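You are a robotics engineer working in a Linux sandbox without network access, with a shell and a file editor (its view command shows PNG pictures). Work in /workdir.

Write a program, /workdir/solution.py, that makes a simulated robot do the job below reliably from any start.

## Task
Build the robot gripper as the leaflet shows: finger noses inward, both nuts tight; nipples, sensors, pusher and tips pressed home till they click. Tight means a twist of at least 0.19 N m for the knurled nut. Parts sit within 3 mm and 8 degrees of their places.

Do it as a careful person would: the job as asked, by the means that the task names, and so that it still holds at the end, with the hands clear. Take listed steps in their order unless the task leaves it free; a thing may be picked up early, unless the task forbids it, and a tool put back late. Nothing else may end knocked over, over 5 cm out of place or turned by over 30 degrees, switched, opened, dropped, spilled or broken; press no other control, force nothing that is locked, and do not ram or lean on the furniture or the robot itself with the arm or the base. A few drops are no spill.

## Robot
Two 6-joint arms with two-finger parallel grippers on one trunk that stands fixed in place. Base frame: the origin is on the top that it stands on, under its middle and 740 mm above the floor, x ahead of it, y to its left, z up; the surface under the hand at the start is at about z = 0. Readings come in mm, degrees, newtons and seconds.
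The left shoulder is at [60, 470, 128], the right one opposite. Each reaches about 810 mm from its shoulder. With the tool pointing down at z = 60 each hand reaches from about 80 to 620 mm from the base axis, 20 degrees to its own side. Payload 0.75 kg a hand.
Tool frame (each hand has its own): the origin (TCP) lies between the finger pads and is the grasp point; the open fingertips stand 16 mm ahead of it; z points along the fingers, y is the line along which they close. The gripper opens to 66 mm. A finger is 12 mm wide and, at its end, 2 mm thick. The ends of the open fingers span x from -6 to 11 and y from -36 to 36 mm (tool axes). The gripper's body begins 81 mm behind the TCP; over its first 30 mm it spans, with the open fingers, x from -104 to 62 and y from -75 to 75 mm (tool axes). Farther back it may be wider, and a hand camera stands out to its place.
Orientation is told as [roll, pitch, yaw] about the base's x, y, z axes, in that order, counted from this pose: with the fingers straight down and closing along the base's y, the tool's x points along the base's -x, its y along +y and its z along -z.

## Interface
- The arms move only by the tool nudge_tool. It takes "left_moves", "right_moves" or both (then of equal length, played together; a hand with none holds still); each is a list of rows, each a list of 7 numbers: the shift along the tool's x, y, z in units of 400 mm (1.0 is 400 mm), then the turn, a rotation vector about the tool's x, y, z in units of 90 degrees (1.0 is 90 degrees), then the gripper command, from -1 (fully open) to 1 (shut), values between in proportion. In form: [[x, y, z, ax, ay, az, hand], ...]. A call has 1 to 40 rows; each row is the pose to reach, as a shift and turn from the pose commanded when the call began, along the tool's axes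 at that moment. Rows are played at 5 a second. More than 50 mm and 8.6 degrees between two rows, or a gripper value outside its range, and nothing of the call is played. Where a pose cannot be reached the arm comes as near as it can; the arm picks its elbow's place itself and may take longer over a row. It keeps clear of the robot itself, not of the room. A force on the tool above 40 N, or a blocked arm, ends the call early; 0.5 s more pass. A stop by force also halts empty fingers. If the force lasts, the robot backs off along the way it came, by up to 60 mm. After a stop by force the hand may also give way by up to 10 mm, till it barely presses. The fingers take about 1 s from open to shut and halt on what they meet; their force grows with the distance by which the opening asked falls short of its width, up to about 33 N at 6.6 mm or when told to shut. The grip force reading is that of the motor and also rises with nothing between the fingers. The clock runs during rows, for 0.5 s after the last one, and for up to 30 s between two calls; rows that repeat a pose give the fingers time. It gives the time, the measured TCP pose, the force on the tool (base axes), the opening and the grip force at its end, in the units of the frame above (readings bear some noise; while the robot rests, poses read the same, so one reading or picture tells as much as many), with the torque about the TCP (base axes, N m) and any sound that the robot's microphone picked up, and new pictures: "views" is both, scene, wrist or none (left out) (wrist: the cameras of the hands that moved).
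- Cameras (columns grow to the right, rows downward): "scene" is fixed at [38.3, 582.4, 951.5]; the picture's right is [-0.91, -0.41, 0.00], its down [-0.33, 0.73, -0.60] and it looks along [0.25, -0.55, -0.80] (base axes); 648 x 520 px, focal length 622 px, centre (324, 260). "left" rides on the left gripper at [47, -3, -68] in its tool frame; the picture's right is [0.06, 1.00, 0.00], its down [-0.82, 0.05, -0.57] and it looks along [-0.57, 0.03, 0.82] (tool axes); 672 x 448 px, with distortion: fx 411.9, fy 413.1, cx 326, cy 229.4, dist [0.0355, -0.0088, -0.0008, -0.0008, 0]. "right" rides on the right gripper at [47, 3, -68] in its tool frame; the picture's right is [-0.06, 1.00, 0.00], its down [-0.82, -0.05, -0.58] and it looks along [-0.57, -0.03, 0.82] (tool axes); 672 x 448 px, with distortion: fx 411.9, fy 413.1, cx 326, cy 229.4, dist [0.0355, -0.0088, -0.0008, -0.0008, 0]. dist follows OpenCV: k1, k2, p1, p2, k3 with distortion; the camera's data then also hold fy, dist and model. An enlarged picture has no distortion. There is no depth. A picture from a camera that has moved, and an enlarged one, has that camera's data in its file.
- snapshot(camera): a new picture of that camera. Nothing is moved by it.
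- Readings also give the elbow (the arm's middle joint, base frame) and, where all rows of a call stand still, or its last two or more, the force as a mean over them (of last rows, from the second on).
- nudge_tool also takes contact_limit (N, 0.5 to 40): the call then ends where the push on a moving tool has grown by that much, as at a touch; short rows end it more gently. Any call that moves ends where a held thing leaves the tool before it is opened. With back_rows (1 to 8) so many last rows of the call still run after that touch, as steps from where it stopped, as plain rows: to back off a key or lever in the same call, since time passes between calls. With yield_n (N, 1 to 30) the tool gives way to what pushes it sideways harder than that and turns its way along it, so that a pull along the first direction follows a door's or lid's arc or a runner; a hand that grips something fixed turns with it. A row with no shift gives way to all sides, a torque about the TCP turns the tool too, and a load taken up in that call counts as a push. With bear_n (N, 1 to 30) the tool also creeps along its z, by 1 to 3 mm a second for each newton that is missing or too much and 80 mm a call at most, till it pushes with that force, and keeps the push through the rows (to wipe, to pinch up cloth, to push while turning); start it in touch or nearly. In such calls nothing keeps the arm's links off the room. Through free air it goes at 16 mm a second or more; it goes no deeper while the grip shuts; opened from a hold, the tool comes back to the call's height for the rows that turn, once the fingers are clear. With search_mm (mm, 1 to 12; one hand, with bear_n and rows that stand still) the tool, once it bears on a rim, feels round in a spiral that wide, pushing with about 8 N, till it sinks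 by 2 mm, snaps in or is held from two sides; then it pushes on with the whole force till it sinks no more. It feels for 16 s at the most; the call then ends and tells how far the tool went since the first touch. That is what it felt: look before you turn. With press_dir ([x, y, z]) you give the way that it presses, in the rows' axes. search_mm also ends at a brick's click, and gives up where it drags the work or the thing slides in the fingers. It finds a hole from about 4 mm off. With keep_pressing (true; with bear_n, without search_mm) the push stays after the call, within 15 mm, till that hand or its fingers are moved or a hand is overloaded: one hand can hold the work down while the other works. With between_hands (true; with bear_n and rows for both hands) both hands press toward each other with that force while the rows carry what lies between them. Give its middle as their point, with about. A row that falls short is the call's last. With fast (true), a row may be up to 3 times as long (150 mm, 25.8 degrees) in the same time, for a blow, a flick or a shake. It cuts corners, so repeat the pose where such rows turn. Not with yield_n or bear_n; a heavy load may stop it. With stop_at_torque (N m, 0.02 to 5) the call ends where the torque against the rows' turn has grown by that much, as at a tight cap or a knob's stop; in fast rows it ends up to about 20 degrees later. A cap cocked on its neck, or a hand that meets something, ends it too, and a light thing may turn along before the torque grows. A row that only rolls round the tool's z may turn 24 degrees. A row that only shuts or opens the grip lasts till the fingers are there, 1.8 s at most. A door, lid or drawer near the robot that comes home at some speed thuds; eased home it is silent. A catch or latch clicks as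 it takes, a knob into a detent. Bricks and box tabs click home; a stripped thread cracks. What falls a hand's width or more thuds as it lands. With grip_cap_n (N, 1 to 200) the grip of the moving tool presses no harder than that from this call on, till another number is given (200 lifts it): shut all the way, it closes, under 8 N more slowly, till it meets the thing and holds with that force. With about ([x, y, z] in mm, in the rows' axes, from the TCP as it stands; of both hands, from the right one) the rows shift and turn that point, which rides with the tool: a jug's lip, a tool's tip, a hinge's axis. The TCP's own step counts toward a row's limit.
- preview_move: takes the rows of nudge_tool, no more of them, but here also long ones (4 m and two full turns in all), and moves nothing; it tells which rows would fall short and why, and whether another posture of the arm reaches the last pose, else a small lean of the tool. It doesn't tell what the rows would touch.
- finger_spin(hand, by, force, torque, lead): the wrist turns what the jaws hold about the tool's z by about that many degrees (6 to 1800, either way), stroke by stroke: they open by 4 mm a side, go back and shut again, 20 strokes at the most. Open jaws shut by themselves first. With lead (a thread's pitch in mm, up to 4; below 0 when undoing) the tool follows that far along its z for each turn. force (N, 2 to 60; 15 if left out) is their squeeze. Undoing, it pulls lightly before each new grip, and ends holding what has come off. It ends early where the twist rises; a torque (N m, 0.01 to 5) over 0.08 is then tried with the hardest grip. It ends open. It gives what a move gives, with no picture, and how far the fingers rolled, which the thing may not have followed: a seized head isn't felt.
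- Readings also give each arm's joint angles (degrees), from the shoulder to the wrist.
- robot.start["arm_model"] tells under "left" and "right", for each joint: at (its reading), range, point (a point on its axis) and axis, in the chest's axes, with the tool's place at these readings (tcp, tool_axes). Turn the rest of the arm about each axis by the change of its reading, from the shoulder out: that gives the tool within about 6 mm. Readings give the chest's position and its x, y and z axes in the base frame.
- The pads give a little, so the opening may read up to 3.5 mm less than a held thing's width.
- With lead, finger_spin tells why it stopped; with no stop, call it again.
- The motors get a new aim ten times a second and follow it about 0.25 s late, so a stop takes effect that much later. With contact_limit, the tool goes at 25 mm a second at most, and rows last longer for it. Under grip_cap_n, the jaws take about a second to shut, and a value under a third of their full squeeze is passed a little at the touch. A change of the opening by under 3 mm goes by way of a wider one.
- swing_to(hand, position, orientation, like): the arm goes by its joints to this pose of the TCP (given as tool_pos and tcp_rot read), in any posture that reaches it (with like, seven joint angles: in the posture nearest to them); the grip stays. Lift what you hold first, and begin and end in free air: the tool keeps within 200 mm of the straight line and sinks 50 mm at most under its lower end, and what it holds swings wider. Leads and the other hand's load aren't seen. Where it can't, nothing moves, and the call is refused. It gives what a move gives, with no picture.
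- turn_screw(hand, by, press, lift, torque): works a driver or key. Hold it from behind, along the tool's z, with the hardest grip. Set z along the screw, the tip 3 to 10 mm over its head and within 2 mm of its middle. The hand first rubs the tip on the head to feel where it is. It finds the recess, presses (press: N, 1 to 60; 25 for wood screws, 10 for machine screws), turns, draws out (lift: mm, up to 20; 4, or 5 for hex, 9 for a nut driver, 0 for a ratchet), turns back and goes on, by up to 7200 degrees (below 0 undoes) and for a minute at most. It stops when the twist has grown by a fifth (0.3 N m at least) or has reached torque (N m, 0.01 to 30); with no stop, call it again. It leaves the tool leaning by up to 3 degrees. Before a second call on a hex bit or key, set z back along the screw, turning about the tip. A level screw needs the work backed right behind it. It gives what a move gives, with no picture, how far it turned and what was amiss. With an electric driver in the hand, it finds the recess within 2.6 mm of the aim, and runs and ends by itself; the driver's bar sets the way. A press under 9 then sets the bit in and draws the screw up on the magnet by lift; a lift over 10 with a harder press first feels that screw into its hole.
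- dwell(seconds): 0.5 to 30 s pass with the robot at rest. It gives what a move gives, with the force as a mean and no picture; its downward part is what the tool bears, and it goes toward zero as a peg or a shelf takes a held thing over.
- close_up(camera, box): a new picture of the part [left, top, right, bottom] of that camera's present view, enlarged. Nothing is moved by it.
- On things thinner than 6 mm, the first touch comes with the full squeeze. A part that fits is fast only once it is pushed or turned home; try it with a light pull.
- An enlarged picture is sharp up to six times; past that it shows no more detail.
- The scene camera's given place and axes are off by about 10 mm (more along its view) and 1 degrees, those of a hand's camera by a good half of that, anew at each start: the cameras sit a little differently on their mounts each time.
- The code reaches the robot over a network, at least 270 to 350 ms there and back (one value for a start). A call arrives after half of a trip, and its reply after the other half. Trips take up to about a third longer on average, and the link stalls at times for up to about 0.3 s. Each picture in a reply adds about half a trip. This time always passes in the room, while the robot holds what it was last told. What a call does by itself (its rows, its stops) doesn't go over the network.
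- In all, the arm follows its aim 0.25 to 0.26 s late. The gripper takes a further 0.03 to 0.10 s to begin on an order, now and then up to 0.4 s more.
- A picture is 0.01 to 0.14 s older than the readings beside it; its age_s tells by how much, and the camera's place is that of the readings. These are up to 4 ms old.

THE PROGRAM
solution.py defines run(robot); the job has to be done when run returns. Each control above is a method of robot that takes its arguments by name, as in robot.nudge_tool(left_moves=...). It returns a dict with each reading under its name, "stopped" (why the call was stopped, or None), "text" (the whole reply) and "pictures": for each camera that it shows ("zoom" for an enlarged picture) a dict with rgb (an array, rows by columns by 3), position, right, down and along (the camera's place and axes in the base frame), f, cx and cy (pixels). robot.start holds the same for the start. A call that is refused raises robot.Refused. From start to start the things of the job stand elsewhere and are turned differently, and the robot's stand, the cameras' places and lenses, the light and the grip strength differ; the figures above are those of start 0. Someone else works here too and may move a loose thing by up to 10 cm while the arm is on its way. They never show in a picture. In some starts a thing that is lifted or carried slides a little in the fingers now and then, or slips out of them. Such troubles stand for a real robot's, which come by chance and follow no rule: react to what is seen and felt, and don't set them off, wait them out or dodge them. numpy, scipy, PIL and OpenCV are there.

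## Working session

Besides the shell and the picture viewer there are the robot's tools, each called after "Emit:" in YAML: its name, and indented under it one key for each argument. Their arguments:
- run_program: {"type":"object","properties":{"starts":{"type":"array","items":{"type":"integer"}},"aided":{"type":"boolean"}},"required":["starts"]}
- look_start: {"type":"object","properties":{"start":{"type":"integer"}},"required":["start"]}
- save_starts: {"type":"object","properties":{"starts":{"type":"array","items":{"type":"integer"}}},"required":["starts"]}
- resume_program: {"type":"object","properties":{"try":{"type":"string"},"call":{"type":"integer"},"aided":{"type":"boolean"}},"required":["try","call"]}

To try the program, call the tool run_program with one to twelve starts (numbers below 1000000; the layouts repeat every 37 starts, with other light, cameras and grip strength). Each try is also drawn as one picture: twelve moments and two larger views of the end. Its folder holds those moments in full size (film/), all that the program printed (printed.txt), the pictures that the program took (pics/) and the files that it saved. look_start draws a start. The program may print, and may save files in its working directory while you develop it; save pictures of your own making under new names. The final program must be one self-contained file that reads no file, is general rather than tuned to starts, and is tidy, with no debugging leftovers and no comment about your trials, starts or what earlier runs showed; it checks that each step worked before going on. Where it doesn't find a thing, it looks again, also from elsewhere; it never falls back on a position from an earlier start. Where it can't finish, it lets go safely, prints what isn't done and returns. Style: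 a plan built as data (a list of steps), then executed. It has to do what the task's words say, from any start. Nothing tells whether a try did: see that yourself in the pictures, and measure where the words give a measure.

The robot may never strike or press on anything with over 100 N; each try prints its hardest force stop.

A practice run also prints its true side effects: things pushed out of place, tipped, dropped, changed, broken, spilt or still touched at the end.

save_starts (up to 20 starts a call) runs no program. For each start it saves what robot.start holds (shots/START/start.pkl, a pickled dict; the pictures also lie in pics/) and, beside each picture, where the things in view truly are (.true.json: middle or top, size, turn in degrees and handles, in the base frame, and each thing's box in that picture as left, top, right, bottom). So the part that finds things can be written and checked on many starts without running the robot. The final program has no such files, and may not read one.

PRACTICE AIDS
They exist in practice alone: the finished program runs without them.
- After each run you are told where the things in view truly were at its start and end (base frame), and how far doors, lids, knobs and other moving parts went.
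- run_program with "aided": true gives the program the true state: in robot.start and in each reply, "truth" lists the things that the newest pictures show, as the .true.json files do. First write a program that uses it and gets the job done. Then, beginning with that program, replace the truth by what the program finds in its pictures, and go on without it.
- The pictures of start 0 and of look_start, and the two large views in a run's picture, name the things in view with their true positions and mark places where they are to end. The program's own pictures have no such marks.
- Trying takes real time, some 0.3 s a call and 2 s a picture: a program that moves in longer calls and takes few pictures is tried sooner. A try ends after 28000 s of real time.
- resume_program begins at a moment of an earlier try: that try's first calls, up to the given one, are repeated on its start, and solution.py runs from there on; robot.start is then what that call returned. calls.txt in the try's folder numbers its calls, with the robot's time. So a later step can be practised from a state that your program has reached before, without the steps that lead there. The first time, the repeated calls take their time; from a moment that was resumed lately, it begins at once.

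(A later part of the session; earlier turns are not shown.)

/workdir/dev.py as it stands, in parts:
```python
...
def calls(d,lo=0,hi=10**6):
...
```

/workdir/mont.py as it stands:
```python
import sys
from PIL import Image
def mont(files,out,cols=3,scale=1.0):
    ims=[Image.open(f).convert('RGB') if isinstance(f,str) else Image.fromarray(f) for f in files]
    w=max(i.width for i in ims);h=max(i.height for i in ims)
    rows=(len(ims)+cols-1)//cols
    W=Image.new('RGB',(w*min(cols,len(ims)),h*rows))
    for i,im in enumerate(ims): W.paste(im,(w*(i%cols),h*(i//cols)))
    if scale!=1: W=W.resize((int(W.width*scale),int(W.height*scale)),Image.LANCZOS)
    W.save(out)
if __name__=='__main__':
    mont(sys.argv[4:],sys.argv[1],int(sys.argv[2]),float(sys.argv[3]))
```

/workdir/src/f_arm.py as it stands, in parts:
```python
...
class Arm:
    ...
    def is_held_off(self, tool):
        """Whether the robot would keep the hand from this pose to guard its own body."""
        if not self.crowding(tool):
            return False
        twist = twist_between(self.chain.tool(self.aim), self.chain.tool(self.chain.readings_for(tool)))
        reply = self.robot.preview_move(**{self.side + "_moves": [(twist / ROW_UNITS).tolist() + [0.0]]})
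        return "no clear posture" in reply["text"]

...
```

```bash
cd /workdir && awk '/STEP 18/{f=1} f' runs/045_start8/log.txt | grep -v "looked round" | cut -c1-150 | head -150 | grep -v "TRUTH odd \(sensor\|nipple\|guide\|cover\|housing\|flange\|piston\)"
```

```text
=== STEP 18 mount finger try 1 call 774 t 1411.6
## 774 finger 0 [184. -34.] left direct cost 2.4 lean 0 joints [-76. 38. 69. 0. 72. 104.] [-49. 23. 83. 0. 74. -12.]
777 seen finger 0.65 0.61 151 [-1.06 -0.26 -0.3 -0.03 -0.06 0.41]
779 l at part miss [-0.3 0.9 -1. ] [ 0.6 0.1 -0.1] F [-0.6, 4.7, 1.3] open 37.9
780 l shut miss [-0.7 -0.2 -2.3] [0.2 0.1 0.2] F [2.4, -5.5, 4.3] open 23.0
781 held 0.72 195 [-0.29 0.05 0.49 0.04 0.25 -0.01]
784 held 0.7 194 [-0.17 -0.02 -0.13 -0.01 0.1 0.03] SLID 0.77 196 [-0.22 -0.18 -0.5 -0.18 -0.53 0.07]
784 stack 0.81 0.77 404 [ 0.34 0.57 -0.51 0.36 -0. -0.07]
784 base 0.89 75 [ 0.2 0.15 0.01 0.19 -0.26 0.3 ]
785 held 0.65 195 [ 0.06 -0.09 0.09 -0.09 0. 0. ] SLID 0.71 197 [-0.09 -0.03 -0.42 0. -0.61 0.03]
785 stack 0.79 0.73 447 [-0.12 0.2 -0.12 0.4 0.16 -0.09]
785 base 0.89 18 [-0.08 0.04 0. 0.12 -0.24 -0.01]
786 l level 7 miss [ 0.4 0.1 -0.3] [0.2 0.4 0.1] F [-0.9, -1.1, 2.7] open 23.0
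787 l level 3 miss [-0.4 0.4 0.8] [0.3 0.5 0.1] F [0.7, -1.8, 2.7] open 23.0
788 l level -4 miss [0.3 0.4 0.5] [-0.2 0.1 0.1] F [2.1, -1.9, 2.1] open 23.0
789 l down miss [0.1 0.8 0. ] [-0.2 -0. 0.2] F [0.8, -1.7, 2.5] open 23.0
790 l pressed 3 miss [ 0.1 1. -0.4] [-0.3 -0.2 0.2] F [0.4, -1.2, 7.3] open 23.0
790 held 0.68 194 [ 0.04 -0.05 0.09 -0.05 -0.02 0.06]
SEATED 0 [ 0.05 1.09 -0.36]
792 l open pos [362.3 120.7 94.9] F [0.4, -1.1, -1.1] open 40.0
793 TRUTH odd finger [351. 129. 86.] yaw 144.0 tilt 0
793 stack 0.66 0.65 730 [-0.27 0.04 -0.85 0.33 -0. 0.19]
793 seated finger 0.75 151 [-0.1 -0.56 0.33 0.25 -0.12 0.29]
TRUE finger [-0.6 -1.5 -0. ] 0 1.0 flange [340.0, 163.0, 37.0] 143.0
=== STEP 19 mount finger try 1 call 793 t 1448.2
## 793 finger 0 [ 491. -247.] right [168. 12.] cost 4.5 lean 0 joints [27. 32. 80. 0. 68. 30.] [ 77. 34. 77. 0. 69. -13.]
797 seen finger 0.51 0.43 174 [-0.89 -0.87 -0.2 -0.03 0.02 2.63]
799 r at part miss [-0.7 -0.5 -1.5] [-0.4 -0.1 0.1] F [-1.1, -1.3, 1.4] open 37.9
800 r shut miss [-0.7 -0.6 -2.8] [-0.3 -0.2 0.3] F [2.7, 0.6, 4.4] open 23.0
801 held 0.68 238 [ 1.05 -0.05 -2.32 -0.14 -1.58 -0.79] SLID 0.77 235 [ 1.33 0.08 -1.97 0.04 -1.56 -0.83]
804 held 0.69 236 [ 0.07 0.51 0.31 0.61 -0.01 0.04]
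806 r on table miss [-1.7 -0.4 2.5] [-0.3 -0.2 0. ] F [-2.9, -7.7, 6.7] open 23.0
807 r on table miss [-1.1 1. 2.7] [ 0.1 -0.8 -0.3] F [-0.5, -2.9, 8.8] open 23.0
808 r on table miss [-1.1 1.2 2.7] [ 0.2 -0.2 0.3] F [-2.4, -3.5, 9.3] open 23.0
810 r open pos [167.3 15.3 37.5] F [-0.8, -4.4, -0.5] open 40.0
811 seen finger 0.63 0.48 214 [-2.61 -0.19 -0.72 -0.03 -0.06 0.15]
=== STEP 19 mount finger try 2 call 811 t 1482.0
## 811 finger 0 [168. 15.] left direct cost 2.0 lean 0 joints [-77. 29. 86. 0. 65. 13.] [-51. 12. 100. 0. 68. -14.]
815 seen finger 0.73 0.67 245 [ 2.49 0.68 -0.11 -0.04 0.09 -0.17]
817 l at part miss [-0.7 -0.5 -0.8] [-0.2 0.3 -0.1] F [-0.1, -1.4, 3.3] open 37.9
818 l shut miss [-0.7 -0.4 -1.4] [-0.1 0.3 -0.1] F [0.0, 1.5, 4.3] open 23.0
819 held 0.76 270 [-0.2 0.13 0.47 0.18 0.34 -0.23]
822 held 0.79 273 [-0.03 -0.08 0.2 -0.04 -0.36 0.26]
822 stack 0.87 0.81 382 [ 0.09 0.22 -0.23 0.46 -0.07 -0.08]
822 base 0.96 75 [-0.19 -0.31 0.02 -0.41 0.22 -0.05]
823 held 0.85 277 [ 0.03 0.14 0.37 0.23 -0.77 0.34]
823 stack 0.81 0.66 557 [ 0.17 -0.29 -0.18 0.66 -0.06 0.12]
823 base 0.92 26 [ 0.27 -0.45 -0.02 -0.27 0.75 2.78]
824 l level 7 miss [-1.5 0.2 -1.6] [0.2 0.1 0.2] F [-0.6, -0.4, 1.6] open 23.0
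825 l level 3 miss [-0.2 -0.7 1.7] [-0.3 -0. 0.2] F [-0.6, -0.7, 2.2] open 23.0
826 l level -4 miss [-0.1 -0.4 1.8] [-0.4 -0.1 0.2] F [-0.3, -1.7, 2.6] open 23.0
827 l rubbed miss [-0.7 1.4 -5.7] [0.3 0.1 0. ] F [-1.4, 2.2, -0.1] open 23.0
828 l down miss [-0.3 0.5 0.7] [0.2 0. 0. ] F [0.2, -1.0, 2.6] open 23.0
829 l pressed 3 miss [-0.3 0.5 0.5] [0.2 0. 0. ] F [-1.1, 1.7, 5.5] open 23.0
829 held 0.82 277 [-0. -0.07 0.12 -0.15 -0.15 -0.19]
SEATED 0 [-0.33 0.46 0.67]
831 l open pos [309.1 160.4 95.9] F [-0.2, -0.3, -0.8] open 40.0
832 TRUTH odd finger [305. 164. 86.] yaw -37.0 tilt 0
832 stack 0.71 0.64 1081 [0.11 0.42 0.15 0.77 0.3 0.02]
832 seated finger 0.79 245 [ 0.13 0.49 -1.01 0.1 0.04 -0.54]
TRUE finger [-0.1 -1.7 -0. ] 0 -180.0 flange [340.0, 163.0, 37.0] 143.0
=== STEP 20 mount tip try 1 call 832 t 1526.9
## 832 tip 0 [502. 70.] left direct cost 4.7 lean 20 joints [-42. 42. 68. -1. 50. 3.] [-49. 7. 103. -1. 50. 3.]
835 seen tip 0.84 0.81 106 [ 0.19 -0.3 -0.26 0.02 -0.04 0.04]
837 l at part miss [ 1.1 -0.4 2.3] [-0.3 0.1 0. ] F [-1.1, 0.0, 2.9] open 30.0
840 l at part miss [-2.1 1.4 -2.9] [ 0.2 0.4 -0. ] F [-5.4, 3.9, 1.3] open 30.0
841 l shut miss [-1.9 0.6 -3.4] [-0.1 0.4 0. ] F [-1.8, 0.8, 2.2] open 14.8
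842 held 0.96 78 [ 0.36 -0.39 0.24 -0. -0. -0. ]
845 held 0.93 78 [-0.03 0.02 -0.06 0. -0. -0. ]
845 stack 0.6 0.55 385 [ 2.33 -1.05 -0.42 -0.12 -0.33 0.26]
845 base 0.75 173 [ 0.33 -0.87 -0.13 -0.01 -1.13 -0.18]
846 held 0.96 78 [ 0.02 0.01 0.01 -0.03 -0.04 0. ]
846 stack 0.64 0.61 829 [-2.55 0.13 -0.01 -0.19 -0.09 -0.3 ]
846 base 0.79 291 [-0.16 -0.75 -0.1 0.16 0.15 -0.04]
847 l level 7 miss [-0.3 0. -1.1] [-0.3 0.3 -0.3] F [0.2, -1.4, 3.0] open 14.8
848 l level 3 miss [-0. 0.4 -0.2] [-0.2 0.2 -0.1] F [0.8, 0.0, 3.2] open 14.8
849 l level -4 miss [ 1.2 -0.7 3. ] [-0.5 0. -0.1] F [-0.3, 0.6, 6.1] open 14.8
850 l rubbed miss [ 0.1 1.4 -3.6] [0.1 0.3 0. ] F [-1.1, 1.5, 3.0] open 14.8
851 l down miss [0.6 0. 3.3] [-0.4 -0.1 0.1] F [0.0, -0.4, 8.5] open 14.8
852 l rubbed miss [-0.6 0.7 0.5] [ 0. 0.1 -0.1] F [1.4, -2.0, 8.5] open 14.8 snap
SEATED 0 [-0.63 0.72 0.51]
854 l open pos [347.2 133.9 122.3] F [1.2, -0.5, -0.9] open 31.8
855 stack 0.62 0.58 774 [ 0.03 0.29 -0.43 0.29 0.04 -0.37]
855 seated tip 0.88 106 [ 0.5 0.37 0.56 0.2 0.28 -0.01]
=== STEP 21 mount tip try 1 call 855 t 1575.5
## 855 tip 0 [ 340. -197.] right [192. -24.] cost 4.5 lean 0 joints [ 45. 18. 107. 0. 55. -39.] [74. 30. 87. 0. 63. -1.]
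859 seen tip 0.75 0.64 104 [-0.17 1.34 -0.12 0.07 -0.01 4.97]
861 r at part miss [-1. 0.5 -0.5] [-0.3 -0.1 0.3] F [0.0, 0.8, 2.6] open 30.0
862 r shut miss [-1.2 0.4 -1. ] [-0.3 -0.1 0.5] F [1.4, 2.4, 5.9] open 14.8
863 held 0.93 71 [ 0.08 0.71 -0.89 0.46 0.2 0. ]
866 held 0.97 73 [ 0.03 0.02 -0.32 -0.06 0.01 -0. ]
868 r on table miss [-0.2 0.8 1.1] [ 0.2 -0.1 -0.2] F [0.6, 1.4, 8.0] open 14.8
869 r on table miss [-0.1 1. 1.2] [ 0.2 -0.3 0.3] F [0.4, 0.3, 9.3] open 14.8
870 r on table miss [-0.1 1.1 1.2] [ 0.2 -0.3 0.3] F [1.9, 1.6, 11.2] open 14.8
872 r open pos [192.8 -19.5 25. ] F [0.0, 0.0, 0.9] open 31.9
873 seen tip 0.77 0.68 104 [ 0.48 1.45 0.13 0.04 0.02 -0.11]
=== STEP 21 mount tip try 2 call 873 t 1609.2
## 873 tip 0 [192. -23.] left direct cost 2.1 lean 0 joints [-75. 38. 72. 0. 70. 0.] [-51. 12. 94. 0. 74. 1.]
877 seen tip 0.91 0.85 105 [ 0.98 -2.15 0.01 -0.01 0. -0.14]
879 l at part miss [-0.9 0. -0.3] [ 0.1 -0.3 -0.3] F [0.6, 0.9, 2.9] open 29.8
880 l shut miss [ 0. 1. -1.] [ 0.3 -0.5 -0.3] F [-0.1, 3.1, 4.0] open 14.8
881 held 0.86 71 [-0.04 0.22 0.48 0.18 0. 0. ]
884 held 0.87 71 [ 0.01 0.22 0.25 0.07 -0.12 0. ]
884 stack 0.73 0.65 635 [ 0.16 0.14 -0.4 0.53 0.3 -0. ]
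884 base 0.81 171 [-0.54 0.38 -0.11 0.56 0.66 0.44]
885 held 0.88 71 [-0.04 -0.07 -0.01 -0.22 0.07 -0. ]
885 stack 0.69 0.57 856 [-0.5 0.16 -0.86 -0.05 -0.12 0.37]
885 base 0.65 258 [-1.06 1.23 -0.15 -0.09 0.28 0.49]
886 l level 7 miss [-0.1 0.4 -1.6] [-0.1 0.6 0.1] F [-0.6, 1.9, 1.6] open 14.8
887 l level 3 miss [ 0.5 -0.6 0.6] [-0.2 0.6 0.1] F [0.8, -0.2, 3.6] open 14.8
888 l level -4 miss [ 3.3 -3. 4.3] [-0.8 -0.1 0. ] F [4.1, -3.8, 11.7] open 14.8
889 l rubbed miss [ 0.9 -1.1 -2.2] [-0.2 0.3 -0.3] F [2.6, -3.9, 6.9] open 14.8
NOT SEATED [ 0.94 -1.12 5.79]
891 TRUTH odd finger [311. 156. 146.] yaw -36.0 tilt 26
891 held 0.88 72 [-0.02 0.12 0.07 0.88 0.21 0.01]
891 stack 0.6 0.58 681 [ 0.59 -0. -0.32 0.3 0. -0.09]
891 base 0.42 216 [ 1.72 -2.38 0.03 0.27 0.21 3. ]
892 TRUTH odd finger [361. 316. 15.] yaw 146.0 tilt 88
892 held 0.89 72 [-0.04 -0.01 0.01 -0.1 0.13 -0. ]
892 stack 0.62 0.54 884 [-0.19 0.03 -0.48 0.1 0.19 -0.12]
892 base 0.4 283 [-1.27 -3.17 0.01 -1.28 0.61 0.85]
893 l level 7 miss [ 0.1 1. -0.4] [-0. 0.5 0. ] F [1.7, -1.1, 2.5] open 14.8
894 l level 3 miss [ 0.2 -0.1 0.1] [-0.4 0.3 0. ] F [1.3, -2.5, 2.1] open 14.8
895 l level -4 miss [-0.1 0. 0.9] [-0.5 0.3 0.1] F [0.7, -1.2, 3.2] open 14.8
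896 l down miss [-0.5 0.9 -2.3] [-0.1 0.6 0.1] F [-1.9, 1.5, 0.3] open 14.8
897 l pressed 8 miss [ -3.8 4.1 -12.8] [1. 1.6 0.1] F [-1.2, 1.4, 1.3] open 14.8
897 held 0.86 72 [ 0.05 0.04 -0.03 0.17 -0.21 0. ]
898 l pressed 14 miss [ -6.7 8.1 -22.8] [2.5 2.5 0.1] F [-0.6, 0.9, 8.8] open 14.8
898 held 0.94 72 [ 0.03 0.05 0.13 -0.03 -0.17 0. ]
899 l pressed 20 miss [ -7.1 8.6 -23.2] [2.6 2.4 0.1] F [2.7, -3.0, 26.7] open 14.8
899 held 0.94 70 [ 0.19 -0.53 0.29 -3.13 -1.09 -0.01]
SEATED 1 [ -6.69 8.19 -22.9 ]
901 l open pos [311.3 161.8 99.6] F [-1.6, -0.1, -0.9] open 23.9
902 stack 0.58 0.52 1136 [-0.37 0.23 -0.75 0.14 -0. 0.23]
902 seated tip 0.27 149 [ 0.12 -0.01 6.29 0.03 0.06 0. ]
!! 902 the tip is not in its place [310.75 162.4 139.41] 1670.9
=== STEP 21 mount tip try 3 call 902 t 1670.9
!! 962 no tip is there to be taken [ 419.12 -437.92 234.12] 1787.5
=== STEP 21 mount tip try 4 call 962 t 1787.5
!! 1019 no tip is there to be taken [358.67 496.39 235.04] 1899.4
=== STEP 21 mount tip try 5 call 1019 t 1899.4
!! 1076 no tip is there to be taken [ 358.47 -496.62 235.52] 2011.1
=== STEP 21 mount tip try 6 call 1076 t 2011.1
!! 1133 no tip is there to be taken [358.27 496.27 235.16] 2123.7
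=== STEP 21 mount tip try 7 call 1133 t 2123.7
!! 1190 no tip is there to be taken [ 358.17 -496.44 234.62] 2234.8
=== STEP 21 mount tip try 8 call 1190 t 2234.8
!! 1247 no tip is there to be taken [358.58 496.69 235.05] 2347.8
=== STEP 21 mount tip try 9 call 1247 t 2347.8
!! 1304 no tip is there to be taken [ 358.19 -496.14 234.73] 2459.3
```

```bash
cd /workdir && awk '/STEP 2 /{f=1} f' runs/045_start13/log.txt | cut -c1-150 | head -16; echo; awk '/STEP 3 /{f=1} f' runs/045_start11/log.txt | cut -c1-170 | head -75
```

```text
=== STEP 2 mount nipple try 1 call 114 t 222.7
## 114 nipple 0 [ 140. -124.] right [156. 24.] cost 5.1 lean 0 joints [ 77. 11. 116. 0. 53. 23.] [ 79. 36. 75. 0. 69. -11.]
117 seen nipple 0.85 0.84 173 [ 1.74 -1.89 -0.8 0.03 -0.03 -0.01]
119 r at part miss [ 0.6 -0.4 0.4] [-0. -0.1 0.2] F [0.3, 2.2, 3.1] open 29.7
120 r shut miss [ 1.1 -0.9 0.3] [-0.1 -0.1 -0. ] F [-0.3, 1.0, 4.7] open 15.4
121 held 0.87 163 [-0.35 -0.33 -0.88 0.02 0.32 -0.4 ]
124 held 0.58 174 [-0.76 -1.27 0.01 0.4 -0.29 -0.48]
126 r on table miss [ 1.6 -0.2 -0.6] [-0.1 0.3 -0.2] F [0.0, 2.5, 3.7] open 15.4
128 r open pos [158. 29.2 30.9] F [0.8, 6.8, -1.0] open 32.4
129 seen nipple 0.9 0.88 180 [ -0.04 -2.31 -0.73 -0. -0.03 -11.53]
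=== STEP 2 mount nipple try 2 call 129 t 255.7
## 129 nipple 0 [157. 22.] left direct cost 2.7 lean 0 joints [-78. 28. 89. 0. 63. 24.] [-58. 21. 100. 0. 59. 12.]
133 TRUTH odd nipple [153. -59. 9.] yaw 179.0 tilt 90
133 seen nipple 0.24 0.13 120 [-4.8 0.86 0.02 0. -0. 4.44]
!! 133 the nipple is not where it was [158.12 19.31 67.47] 265.3
=== STEP 2 mount nipple try 3 call 133 t 265.3

=== STEP 3 mount nipple try 1 call 192 t 353.7
## 192 nipple 90 [168. -3.] left [516. 540.] cost 10.0 lean 35 joints [-65. 24. 108. -50. 37. -88.] [ 31. 33. 101. -63. 67. 128.]
195 seen nipple 0.43 0.42 161 [ 1.31 1.91 -0.18 0.01 0.01 -4.7 ]
!! 195 the nipple is not where it was [172.63 8.3 55.77] 361.7
=== STEP 3 mount nipple try 2 call 195 t 361.7
205 looked round [] [('nipple', array([167., -3.]), 90), ('flange', array([343., 122.]), 0)]
## 205 nipple 90 [167. -3.] left [516. 540.] cost 14.1 lean 35 joints [-65. 24. 107. -50. 38. -88.] [ 31. 33. 101. -63. 67. 128.]
208 seen nipple 0.44 0.44 160 [ 1.3 1.21 -0.08 0.01 0.02 -3.77]
!! 208 the nipple is not where it was [172.93 6.33 54.49] 393.8
=== STEP 3 mount nipple try 3 call 208 t 393.8
218 looked round [] [('nipple', array([167., -2.]), 90), ('flange', array([343., 122.]), 0)]
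## 218 nipple 90 [167. -2.] right [ 492. -540.] cost 10.7 lean 35 joints [ 83. 19. 117. -49. 17. -113.] [ -32. 30. 106. 63. 67. -131.]
220 seen nipple 0.7 0.61 163 [-2.09 -2.43 0.23 0. 0. -3.57]
222 r at part miss [-1.4 0.4 1.6] [-0.4 0. -0. ] F [0.6, -5.1, 3.2] open 31.6
223 r shut miss [-0.8 1.1 2.1] [-0.1 -0.1 -0.2] F [1.1, -4.7, 3.0] open 15.6
224 held 0.74 187 [-0.64 0.45 0.06 0.44 0.15 0.04]
227 held 0.72 185 [-0.12 0.05 -0.07 -0.22 -0.15 0.01]
229 r on table miss [ 0.9 -1.4 1.8] [ 0.6 -0.5 -0.1] F [-4.9, 3.8, 4.9] open 15.6
230 r on table miss [ 0.4 -0.9 2.1] [ 0. -0. -0.2] F [5.9, -4.0, -2.2] open 15.6
231 r on table miss [ 0.3 -0.6 2. ] [-0.4 -0.5 -0.5] F [4.6, -4.9, -0.5] open 15.6
233 HEARD thud
233 r open pos [ 487.4 -548.3 28.7] F [-0.2, -0.5, 0.3] open 32.4 thud
234 HEARD thud
234 TRUTH odd nipple [ 467. -1118. -731.] yaw -6.0 tilt 90
234 seen nipple 0.06 0.05 130 [-0.04 0.06 -0. -0. 0. -0.4 ]
!! 234 the nipple is not where it was [ 486.73 -548.31 66.07] 448.7
=== STEP 3 mount nipple try 4 call 234 t 448.7
243 looked round ['nipple'] [('flange', array([343., 122.]), 0)]
251 looked round ['nipple'] [('flange', array([343., 122.]), 0)]
259 looked round ['nipple'] [('flange', array([343., 122.]), 0)]
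268 looked round ['nipple'] [('flange', array([343., 122.]), 0)]
276 looked round ['nipple'] [('flange', array([343., 122.]), 0)]
284 looked round ['nipple'] [('flange', array([343., 122.]), 0)]
292 looked round ['nipple'] [('flange', array([343., 122.]), 0)]
!! 292 no nipple is there to be taken [358.12 497.44 235.15] 562.5
=== STEP 3 mount nipple try 5 call 292 t 562.5
300 looked round ['nipple'] [('flange', array([343., 122.]), 0)]
308 looked round ['nipple'] [('flange', array([343., 122.]), 0)]
316 looked round ['nipple'] [('flange', array([343., 122.]), 0)]
325 looked round ['nipple'] [('flange', array([343., 122.]), 0)]
333 looked round ['nipple'] [('flange', array([343., 122.]), 0)]
341 looked round ['nipple'] [('flange', array([343., 122.]), 0)]
349 looked round ['nipple'] [('flange', array([343., 122.]), 0)]
!! 349 no nipple is there to be taken [ 357.84 -497.07 234.77] 675.9
=== STEP 3 mount nipple try 6 call 349 t 675.9
357 looked round ['nipple'] [('flange', array([343., 122.]), 0)]
365 looked round ['nipple'] [('flange', array([343., 122.]), 0)]
373 looked round ['nipple'] [('flange', array([343., 122.]), 0)]
382 looked round ['nipple'] [('flange', array([343., 122.]), 0)]
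390 looked round ['nipple'] [('flange', array([343., 122.]), 0)]
398 looked round ['nipple'] [('flange', array([343., 122.]), 0)]
406 looked round ['nipple'] [('flange', array([343., 122.]), 0)]
!! 406 no nipple is there to be taken [358.31 496.85 234.41] 793.4
=== STEP 3 mount nipple try 7 call 406 t 793.4
414 looked round ['nipple'] [('flange', array([343., 122.]), 0)]
422 looked round ['nipple'] [('flange', array([343., 122.]), 0)]
430 looked round ['nipple'] [('flange', array([343., 122.]), 0)]
439 looked round ['nipple'] [('flange', array([343., 122.]), 0)]
447 looked round ['nipple'] [('flange', array([343., 122.]), 0)]
455 looked round ['nipple'] [('flange', array([343., 122.]), 0)]
463 looked round ['nipple'] [('flange', array([343., 122.]), 0)]
!! 463 no nipple is there to be taken [ 357.94 -496.97 235.07] 908.4
=== STEP 3 mount nipple try 8 call 463 t 908.4
471 looked round ['nipple'] [('flange', array([343., 122.]), 0)]
479 looked round ['nipple'] [('flange', array([343., 122.]), 0)]
487 looked round ['nipple'] [('flange', array([343., 122.]), 0)]
496 looked round ['nipple'] [('flange', array([343., 122.]), 0)]
504 looked round ['nipple'] [('flange', array([343., 122.]), 0)]
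512 looked round ['nipple'] [('flange', array([343., 122.]), 0)]
520 looked round ['nipple'] [('flange', array([343., 122.]), 0)]
!! 520 no nipple is there to be taken [357.92 496.85 234.53] 1027.3
=== STEP 3 mount nipple try 9 call 520 t 1027.3
528 looked round ['nipple'] [('flange', array([343., 122.]), 0)]
536 looked round ['nipple'] [('flange', array([343., 122.]), 0)]
544 looked round ['nipple'] [('flange', array([343., 122.]), 0)]
```

```bash
cd /workdir && awk '/STEP 2 /{f=1} /STEP 3 /{f=0} f' runs/045_start11/log.txt | cut -c1-150 | head -18; cat dev.py | head -40; cat pics.py; python3 - <<'E'
from dev import *
for run,lo,hi in (('045_start13',127,134),('045_start11',138,145)):
    for n,name,k,r in calls(run):
        if lo<=n<=hi:
            print(n,name,k.get('hand') or [x for x in k if 'moves' in x],r['left_tool_pos'],r['right_tool_pos'],r.get('heard'),r['clock'],[ (t['centre'],t['tilt']) for t in r.get('truth',[]) if 'nipple' in t['name']])
E
```

```text
=== STEP 2 mount nipple try 1 call 100 t 202.9
## 124 nipple 0 [ 101. -203.] right [132. -48.] cost 5.4 lean 0 joints [ 81. -2. 134. 0. 48. 13.] [80. 23. 97. 0. 60. 20.]
128 seen nipple 0.85 0.81 119 [ 0.12 1.38 0.1 0.02 -0.02 1.43]
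130 r at part miss [ 0.3 -1. -1. ] [-0.3 0.6 -0.2] F [-0.1, 0.1, 1.5] open 29.0
131 r shut miss [ 0.7 -0.7 -1.1] [-0.2 0.4 -0. ] F [-0.5, 0.7, 3.6] open 15.6
132 held 0.86 111 [ 0.05 0.28 0.32 -0.03 0.32 0.05]
135 held 0.86 111 [-0.05 -0.06 0.22 0.12 -0.02 -0.22]
137 r on table miss [0.3 0.4 0.1] [ 0. 0.3 -0.1] F [0.5, 2.5, 5.6] open 15.6
139 r open pos [133.5 -45.6 28.7] F [-0.6, 0.9, -0.9] open 32.4
140 seen nipple 0.79 0.75 118 [ 0.08 0.22 0.21 0.02 -0.02 -1.39]
=== STEP 2 mount nipple try 2 call 140 t 245.1
## 140 nipple 0 [132. -48.] left direct cost 2.9 lean 0 joints [-82. 40. 67. 0. 73. -21.] [-53. 20. 101. 0. 59. 7.]
144 TRUTH odd nipple [170. -2. 9.] yaw 146.0 tilt 90
144 seen nipple 0.27 0.16 129 [ 5.88 -2.22 0.04 0.01 0.01 -10.16]
!! 144 the nipple is not where it was [136.89 -49.74 70.05] 255.2
=== STEP 2 mount nipple try 3 call 144 t 255.2
155 looked round [] [('nipple', array([ 356., -294.]), 0), ('nipple', array([168., -3.]), 90), ('flange', array([343., 122.]), 0)]
## 155 nipple 0 [ 356. -294.] right [144. -60.] cost 5.3 lean 0 joints [ 31. 10. 118. 0. 52. -4.] [ 78. 21. 100. 0. 59. -12.]
import json,glob,pickle,os,sys
from PIL import Image
for f in sorted(glob.glob('/workdir/src/[a-w]_*.py')): exec(compile(open(f).read(),f,'exec'))
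from mont import mont
np.set_printoptions(precision=2,suppress=True,linewidth=170)
def load(png):
    png=glob.glob(png)[0]
    d=json.load(open(png[:-4]+'.json')); d['rgb']=np.array(Image.open(png).convert('RGB'))
    return d
def campose(d):
    M=np.array([d['right'],d['down'],d['along']]).T
    u,s,v=np.linalg.svd(M)
    return pose(d['position'],u@v)
def truth(png):
    return json.load(open(glob.glob(png)[0][:-4]+'.true.json'))['things']
def draw(pic,items,scale=1,crop=False,size=None):
    im=cv2.resize(np.uint8(pic.smooth),None,fx=scale,fy=scale,interpolation=cv2.INTER_CUBIC).copy(); allp=[]
    for it in items:
        sh,T=it[:2]
        m=pic.match(sh,T,1.5,[o[:2] for o in items if o is not it])
        px=pic.project(apply(T,m.points)); e=m.errors(T); allp+=list(px)
        for p,ee,c in zip(px,e,m.clear):
            col=(0,255,0) if abs(ee)<0.8 and c>0.2 else (255,0,0)
            cv2.circle(im,tuple((((p+.5)*scale-.5)*16).astype(int)),12,col,-1,cv2.LINE_AA,4)
        if len(it)>2 and len(px): cv2.putText(im,it[2],tuple((px.min(0)*scale).astype(int)),0,0.4,(255,255,0),1)
    if crop and allp:
        a=np.array(allp)*scale; lo=np.maximum(a.min(0)-20,0).astype(int); hi=(a.max(0)+20).astype(int)
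        im=im[lo[1]:hi[1],lo[0]:hi[0]]
    if size:
        k=size/max(im.shape[:2]); im=cv2.resize(im,None,fx=k,fy=k,interpolation=cv2.INTER_AREA)
    return im
exec(open('/workdir/src/x2.py').read())
def rundir(d): return glob.glob(f'/workdir/runs/{d}' if '_' in d else f'/workdir/runs/{d}*')[0]
def calls(d,lo=0,hi=10**6):
    out=[];f=open(rundir(d)+'/calls.pkl','rb')
    while True:
        try: c=pickle.load(f)
        except Exception: return out
        if c[0]>hi: return out
        if c[0]>=lo:
from dev import *
d=sys.argv[1];lo,hi=(int(sys.argv[2]),int(sys.argv[3])) if len(sys.argv)>3 else (0,10**6)
ims=[]
for n,name,k,r in calls(d,lo,hi):
    if lo<=n<=hi:
        for c,p in r['pictures'].items():
            im=np.array(p['rgb']).copy();cv2.putText(im,str(n),(5,440),0,1,(255,255,0),2);ims.append(im)
cols=2 if len(ims)<=4 else 3 if len(ims)<=9 else 4 if len(ims)<=16 else 5
mont(ims[:25],'/tmp/a.png',cols,float(sys.argv[4]) if len(sys.argv)>4 else min(0.8,2.1/cols))
127 nudge_tool ['right_moves'] [260.0, 466.6, 232.8] [159.7, 24.3, 28.2] None 252.7 [([153.0, 19.0, 17.0], 1), ([245.0, -372.0, 17.0], 0)]
128 nudge_tool ['right_moves'] [260.0, 466.6, 232.8] [160.6, 26.9, 28.1] None 253.9 [([153.0, 19.0, 17.0], 0), ([245.0, -372.0, 17.0], 0)]
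129 nudge_tool ['right_moves'] [259.9, 466.6, 232.8] [160.8, 27.6, 68.4] None 255.7 [([153.0, 19.0, 17.0], 0), ([245.0, -372.0, 17.0], 0)]
130 nudge_tool ['right_moves'] [259.9, 466.6, 232.8] [160.4, 28.2, 194.3] None 258.0 [([153.0, 19.0, 17.0], 0), ([245.0, -372.0, 17.0], 0)]
131 swing_to right [260.0, 466.6, 232.8] [259.7, -481.8, 236.2] None 260.6 [([153.0, 19.0, 17.0], 0), ([245.0, -372.0, 17.0], 0)]
132 swing_to left [150.8, 16.9, 199.8] [259.4, -482.0, 235.8] None 263.1 [([153.0, 19.0, 17.0], 0), ([245.0, -372.0, 17.0], 0)]
133 nudge_tool ['left_moves'] [154.3, 16.4, 68.5] [259.1, -482.0, 235.5] None 265.3 [([153.0, -59.0, 9.0], 90), ([245.0, -372.0, 17.0], 0)]
134 nudge_tool ['left_moves'] [154.8, 18.0, 207.0] [259.0, -482.1, 235.3] None 267.7 [([153.0, -79.0, 9.0], 90), ([245.0, -372.0, 17.0], 0)]
138 nudge_tool ['right_moves'] [264.7, 466.8, 234.7] [135.1, -44.4, 28.4] None 241.9 [([359.0, -295.0, 17.0], 0), ([136.0, -49.0, 17.0], 0)]
139 nudge_tool ['right_moves'] [264.6, 466.9, 234.6] [135.2, -44.1, 28.5] None 243.3 [([359.0, -295.0, 17.0], 0), ([136.0, -49.0, 17.0], 0)]
140 nudge_tool ['right_moves'] [264.6, 466.9, 234.6] [135.2, -43.8, 68.1] None 245.1 [([359.0, -295.0, 17.0], 0), ([136.0, -49.0, 17.0], 0)]
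141 nudge_tool ['right_moves'] [264.5, 466.9, 234.6] [135.4, -43.6, 201.1] None 247.6 [([359.0, -295.0, 17.0], 0), ([136.0, -49.0, 17.0], 0)]
142 swing_to right [264.5, 466.9, 234.6] [262.2, -470.8, 234.2] None 250.2 [([359.0, -295.0, 17.0], 0), ([136.0, -49.0, 17.0], 0)]
143 swing_to left [128.0, -56.0, 199.4] [261.7, -470.9, 234.1] None 253.0 [([359.0, -295.0, 17.0], 0), ([136.0, -49.0, 17.0], 0)]
144 nudge_tool ['left_moves'] [134.7, -56.3, 71.2] [261.4, -470.9, 233.9] None 255.2 [([359.0, -295.0, 17.0], 0), ([170.0, -2.0, 9.0], 90)]
145 nudge_tool ['left_moves'] [135.8, -54.6, 202.8] [261.2, -471.0, 233.7] None 257.8 [([359.0, -295.0, 17.0], 0), ([170.0, -2.0, 9.0], 90)]
```

View /workdir/runs/045_start11/film.png

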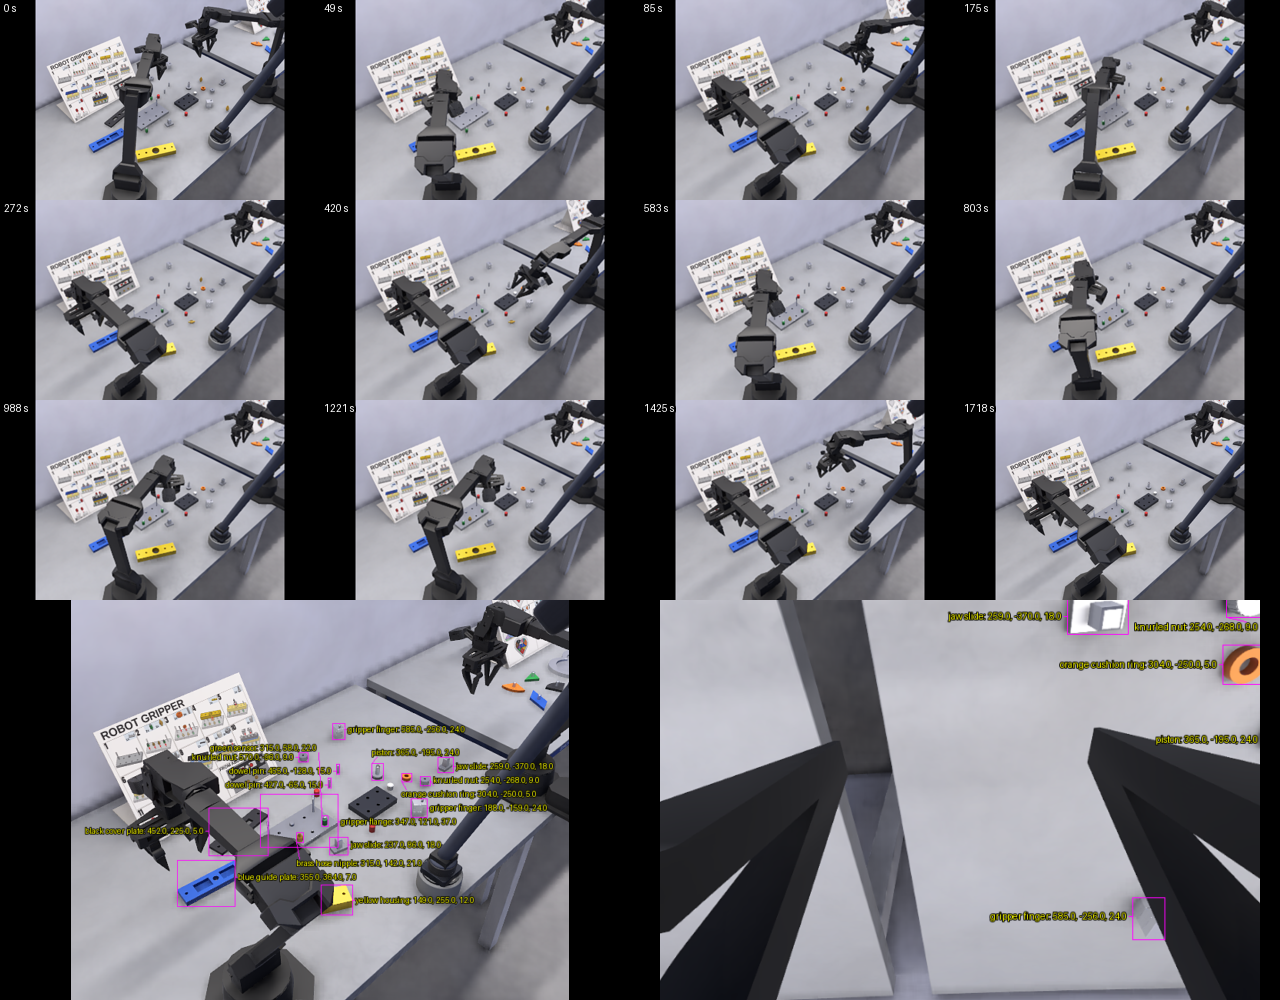

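```bash
cd /workdir && awk '/STEP 6 /{f=1} f' runs/045_start7/log.txt | cut -c1-170 | head -8; python3 - <<'E'
from dev import *
for n,name,k,r in calls('045_start7',200,262):
    if name=='preview_move':
        print(n,name,r['text'][:230].replace('\n',' ')) if n>226 and n<246 else 0
    elif n>228: print(n,name,r['right_tool_pos'],r['right_tcp_rot'],r['right_joint angles'],r['stopped'],r['text'][:260].replace('\n',' '))
E
```

```text
=== STEP 6 mount pin try 1 call 199 t 392.2
## 234 pin 0 [ 92. -360.] right [ 348. -480.] cost 11.6 lean 35 joints [ 75. -1. 143. -1. 73. -1.] [-22. 14. 120. 29. 71. 37.]
237 seen pin 0.74 0.67 36 [ 0.1 0.37 0.04 -0.01 0. 0. ]
!! 238 the hand does not get there [ 93.81 -354.18 95.67] 417.5
=== STEP 6 mount pin try 2 call 238 t 417.5
247 looked round [] [('pin', array([ 92., -360.]), 0), ('flange', array([201., -85.]), 0)]
!! 298 no pin is there to be taken [ 212.33 -143.48 234.67] 437.8
=== STEP 6 mount pin try 3 call 298 t 437.8
227 preview_move right hand would fall short: row 1 (row 1: the arm would meet the robot's body; short by 4.0 mm and 1.0 degrees; no clear posture reaches the last pose from here)
228 preview_move every row is in reach
229 preview_move right hand would fall short: row 1 (row 1: the arm would meet the robot's body; short by 3.0 mm and 1.0 degrees; no clear posture reaches the last pose from here; it does with the tool turned by [9.0, -26.0, 12.0] degrees about th
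230 preview_move every row is in reach
231 preview_move every row is in reach
232 preview_move every row is in reach
233 preview_move every row is in reach
234 preview_move right hand would fall short: row 1 (row 1: the arm would meet the robot's body; short by 6.0 mm and 1.0 degrees; no clear posture reaches the last pose from here; it does with the tool turned by [22.0, 16.0, -13.0] degrees about t
235 nudge_tool [207.3, -133.0, 200.8] [1.7, -10.9, 121.4] [60.9, -1.0, 0.0, 97.2, 10.4, 80.1, -62.2] None clock: 412.1 left_tool_pos: [270.8, 475.0, 236.1] left_tcp_rot: [3.6, -1.7, -0.5] left_wrist_force: [0.0, -0.3, -0.1] left_ft_torque: [0.02, 0.04, -0.03] left_opening: 66.0 left_finger_force: 0.1 left_joint angles: [2.0, -29.3, 0.0, 116.1, -3.6, 91.6, 1.4] lef
236 swing_to [90.0, -353.2, 201.7] [1.4, 35.9, 74.1] [73.7, -21.6, 0.0, 124.2, 1.2, 113.4, 0.2] None clock: 414.0 left_tool_pos: [270.8, 475.0, 236.1] left_tcp_rot: [3.6, -1.7, -0.5] left_wrist_force: [0.7, -0.4, 0.1] left_ft_torque: [-0.04, 0.03, 0.03] left_opening: 66.0 left_finger_force: 0.1 left_joint angles: [2.0, -29.3, 0.0, 116.1, -3.6, 91.6, 1.4] left
237 nudge_tool [89.2, -354.6, 97.6] [0.8, 36.1, 73.3] [73.9, -12.5, 0.0, 138.2, 1.1, 90.5, 0.4] None clock: 416.1 left_tool_pos: [270.8, 475.0, 236.1] left_tcp_rot: [3.6, -1.7, -0.5] left_wrist_force: [0.0, 0.6, 0.0] left_ft_torque: [-0.02, 0.03, 0.04] left_opening: 66.0 left_finger_force: 0.0 left_joint angles: [2.0, -29.3, 0.0, 116.1, -3.6, 91.6, 1.4] left_
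238 nudge_tool [89.4, -355.0, 97.0] [0.8, 36.2, 73.3] [73.9, -12.4, 0.0, 138.3, 1.1, 90.3, 0.4] None clock: 417.5 left_tool_pos: [270.8, 475.0, 236.1] left_tcp_rot: [3.6, -1.7, -0.5] left_wrist_force: [0.5, 1.1, 0.9] left_ft_torque: [-0.01, -0.01, -0.02] left_opening: 66.0 left_finger_force: 0.1 left_joint angles: [2.0, -29.3, 0.0, 116.1, -3.6, 91.6, 1.4] lef
239 nudge_tool [88.2, -355.6, 201.3] [1.2, 35.7, 74.2] [74.1, -22.2, 0.0, 124.7, 1.3, 113.3, 0.4] None clock: 419.2 left_tool_pos: [270.8, 475.0, 236.1] left_tcp_rot: [3.6, -1.7, -0.5] left_wrist_force: [-0.1, 0.2, 0.1] left_ft_torque: [0.01, -0.03, -0.01] left_opening: 66.0 left_finger_force: 0.0 left_joint angles: [2.0, -29.3, 0.0, 116.1, -3.6, 91.6, 1.4] lef
240 swing_to [253.3, -333.2, 233.8] [-1.2, 13.2, -177.8] [41.6, -30.8, 0.0, 118.6, -7.5, 81.2, -140.4] None clock: 422.1 left_tool_pos: [270.8, 475.0, 236.1] left_tcp_rot: [3.6, -1.7, -0.5] left_wrist_force: [-0.1, 1.0, 0.2] left_ft_torque: [0.02, -0.03, 0.0] left_opening: 66.0 left_finger_force: 0.0 left_joint angles: [2.0, -29.3, 0.0, 116.1, -3.6, 91.6, 1.4] left_
241 nudge_tool [253.5, -333.2, 234.1] [-1.2, 13.3, -177.7] [41.5, -30.8, 0.0, 118.5, -7.5, 81.2, -140.5] None clock: 423.2 left_tool_pos: [270.8, 475.0, 236.1] left_tcp_rot: [3.6, -1.7, -0.5] left_wrist_force: [0.7, 0.0, -0.2] left_mean force: [0.18, -0.09, -0.17] left_ft_torque: [0.03, 0.0, -0.03] left_opening: 66.0 left_finger_force: 0.0 left_joint angles: [2.0, -29
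242 swing_to [271.2, -258.4, 234.9] [-2.5, 15.4, -107.7] [37.9, -19.1, 0.0, 109.8, 11.0, 78.1, 144.0] None clock: 428.2 left_tool_pos: [270.8, 475.0, 236.1] left_tcp_rot: [3.6, -1.7, -0.5] left_wrist_force: [-0.3, 0.6, 0.1] left_ft_torque: [-0.02, -0.01, 0.0] left_opening: 66.0 left_finger_force: 0.1 left_joint angles: [2.0, -29.3, 0.0, 116.1, -3.6, 91.6, 1.4] left
243 nudge_tool [271.3, -258.3, 235.1] [-2.5, 15.4, -107.8] [37.9, -19.1, 0.0, 109.8, 11.0, 78.1, 144.1] None clock: 429.3 left_tool_pos: [270.8, 475.0, 236.1] left_tcp_rot: [3.6, -1.7, -0.5] left_wrist_force: [0.3, -1.0, -0.6] left_mean force: [-0.5, 0.04, -0.31] left_ft_torque: [0.01, -0.02, 0.0] left_opening: 66.0 left_finger_force: 0.0 left_joint angles: [2.0, -29
244 swing_to [270.0, -260.1, 233.4] [-0.1, 12.9, 162.5] [53.1, -15.2, 0.0, 106.2, -12.2, 84.7, -108.8] None clock: 433.9 left_tool_pos: [270.8, 475.0, 236.1] left_tcp_rot: [3.6, -1.7, -0.5] left_wrist_force: [-0.1, -0.1, 0.0] left_ft_torque: [0.01, -0.01, 0.0] left_opening: 66.0 left_finger_force: 0.1 left_joint angles: [2.0, -29.3, 0.0, 116.1, -3.6, 91.6, 1.4] left
245 nudge_tool [270.0, -259.8, 233.7] [-0.1, 13.2, 162.8] [53.4, -15.2, 0.0, 106.2, -12.5, 84.7, -108.8] None clock: 435.0 left_tool_pos: [270.8, 475.0, 236.1] left_tcp_rot: [3.6, -1.7, -0.5] left_wrist_force: [0.9, 0.3, -0.1] left_mean force: [0.09, 0.19, 0.15] left_ft_torque: [0.04, -0.03, -0.01] left_opening: 66.0 left_finger_force: 0.1 left_joint angles: [2.0, -29
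246 swing_to [211.7, -147.4, 233.1] [-1.4, 13.3, -148.0] [68.6, -8.2, 0.0, 99.4, -7.0, 77.4, -142.8] None clock: 436.7 left_tool_pos: [270.8, 475.0, 236.1] left_tcp_rot: [3.6, -1.7, -0.5] left_wrist_force: [-0.4, 0.1, -0.1] left_ft_torque: [-0.01, -0.03, 0.01] left_opening: 66.0 left_finger_force: 0.1 left_joint angles: [2.0, -29.3, 0.0, 116.1, -3.6, 91.6, 1.4] le
247 nudge_tool [211.7, -147.0, 233.3] [-1.4, 13.3, -148.0] [68.6, -8.2, 0.0, 99.3, -6.9, 77.4, -142.8] None clock: 437.8 left_tool_pos: [270.8, 475.0, 236.1] left_tcp_rot: [3.6, -1.7, -0.5] left_wrist_force: [0.7, 0.1, 0.6] left_mean force: [0.43, 0.07, -0.15] left_ft_torque: [-0.01, -0.02, -0.03] left_opening: 66.0 left_finger_force: 0.1 left_joint angles: [2.0, -2
```

```bash
cd /workdir && cat src/d_kin.py | head -60
```

```text
# ---------------------------------------------------------------- arm kinematics

TOOL_DOWN = np.diag([-1.0, 1.0, -1.0])
UPPER_ARM = np.array([59.55, 0.0, 300.0])
FOREARM = 300.0
HAND = 199.7
JOINT_AXES = np.array([(0, 0, 1), (0, 1, 0), (0, 1, 0), (0, 0, 1), (0, 1, 0), (0, 0, 1)], float)
LINKS = np.array([(0, 0, 0), UPPER_ARM, (0, 0, FOREARM), (0, 0, 0), (0, 0, 0), (0, 0, HAND)])
JOINT_LOW = np.array([-150, -90, 22, -100, 12, -171])
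JOINT_HIGH = np.array([150, 67, 168, 100, 122, 171])


def tool_rotation(yaw, lean=0.0):
    """The tool pointing down, its camera looking along yaw, its fingers leaning that way."""
    return turn((0, 0, yaw)) @ turn((0, -lean, 0)) @ TOOL_DOWN


class Chain:
    """The six joints of one arm."""

    def __init__(self, shoulder):
        self.shoulder = np.asarray(shoulder, float)

    def walk(self, joints):
        """The tool's pose, and a point on each joint's axis with that axis."""
        rotation, point, points, axes = np.eye(3), self.shoulder, [], []
        for angle, axis, link in zip(joints, JOINT_AXES, LINKS):
            points.append(point)
            axes.append(rotation @ axis)
            rotation = rotation @ turn(axis * angle)
            point = point + rotation @ link
        return pose(point, rotation), np.array(points), np.array(axes)

    def tool(self, joints):
        return self.walk(joints)[0]

    def levers(self, joints):
        """Each joint's torque (N m) for a force of one newton on the tool, by base axis."""
        tool, points, axes = self.walk(joints)
        return np.cross(axes, tool[:3, 3] - points) / 1000

    def joints(self, tool):
        """The elbow-up posture for a pose; beyond reach, the arm stretched toward it."""
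        wrist = tool[:3, 3] - HAND * tool[:3, 2] - self.shoulder
        upper, bend = length(UPPER_ARM), np.arctan2(UPPER_ARM[0], UPPER_ARM[2])
        elbow = np.arccos(np.clip((wrist @ wrist - upper ** 2 - FOREARM ** 2)
                                  / (2 * upper * FOREARM), -1, 1))
        lift = (np.arctan2(length(wrist[:2]), wrist[2])
                - np.arctan2(FOREARM * np.sin(elbow), upper + FOREARM * np.cos(elbow)))
        arm = np.degrees([np.arctan2(wrist[1], wrist[0]), lift - bend, elbow + bend])
        rest = turn((0, -arm[1] - arm[2], 0)) @ turn((0, 0, -arm[0])) @ tool[:3, :3]
        return np.r_[arm, np.degrees([np.arctan2(rest[1, 2], rest[0, 2]),
                                      np.arccos(np.clip(rest[2, 2], -1, 1)),
                                      np.arctan2(rest[2, 1], -rest[2, 0])])]

    def weight(self, joints):
        """The torque (N m) that the arm's own weight puts on each joint."""
        tool, points, axes = self.walk(joints)
        torques = np.zeros(6)
```

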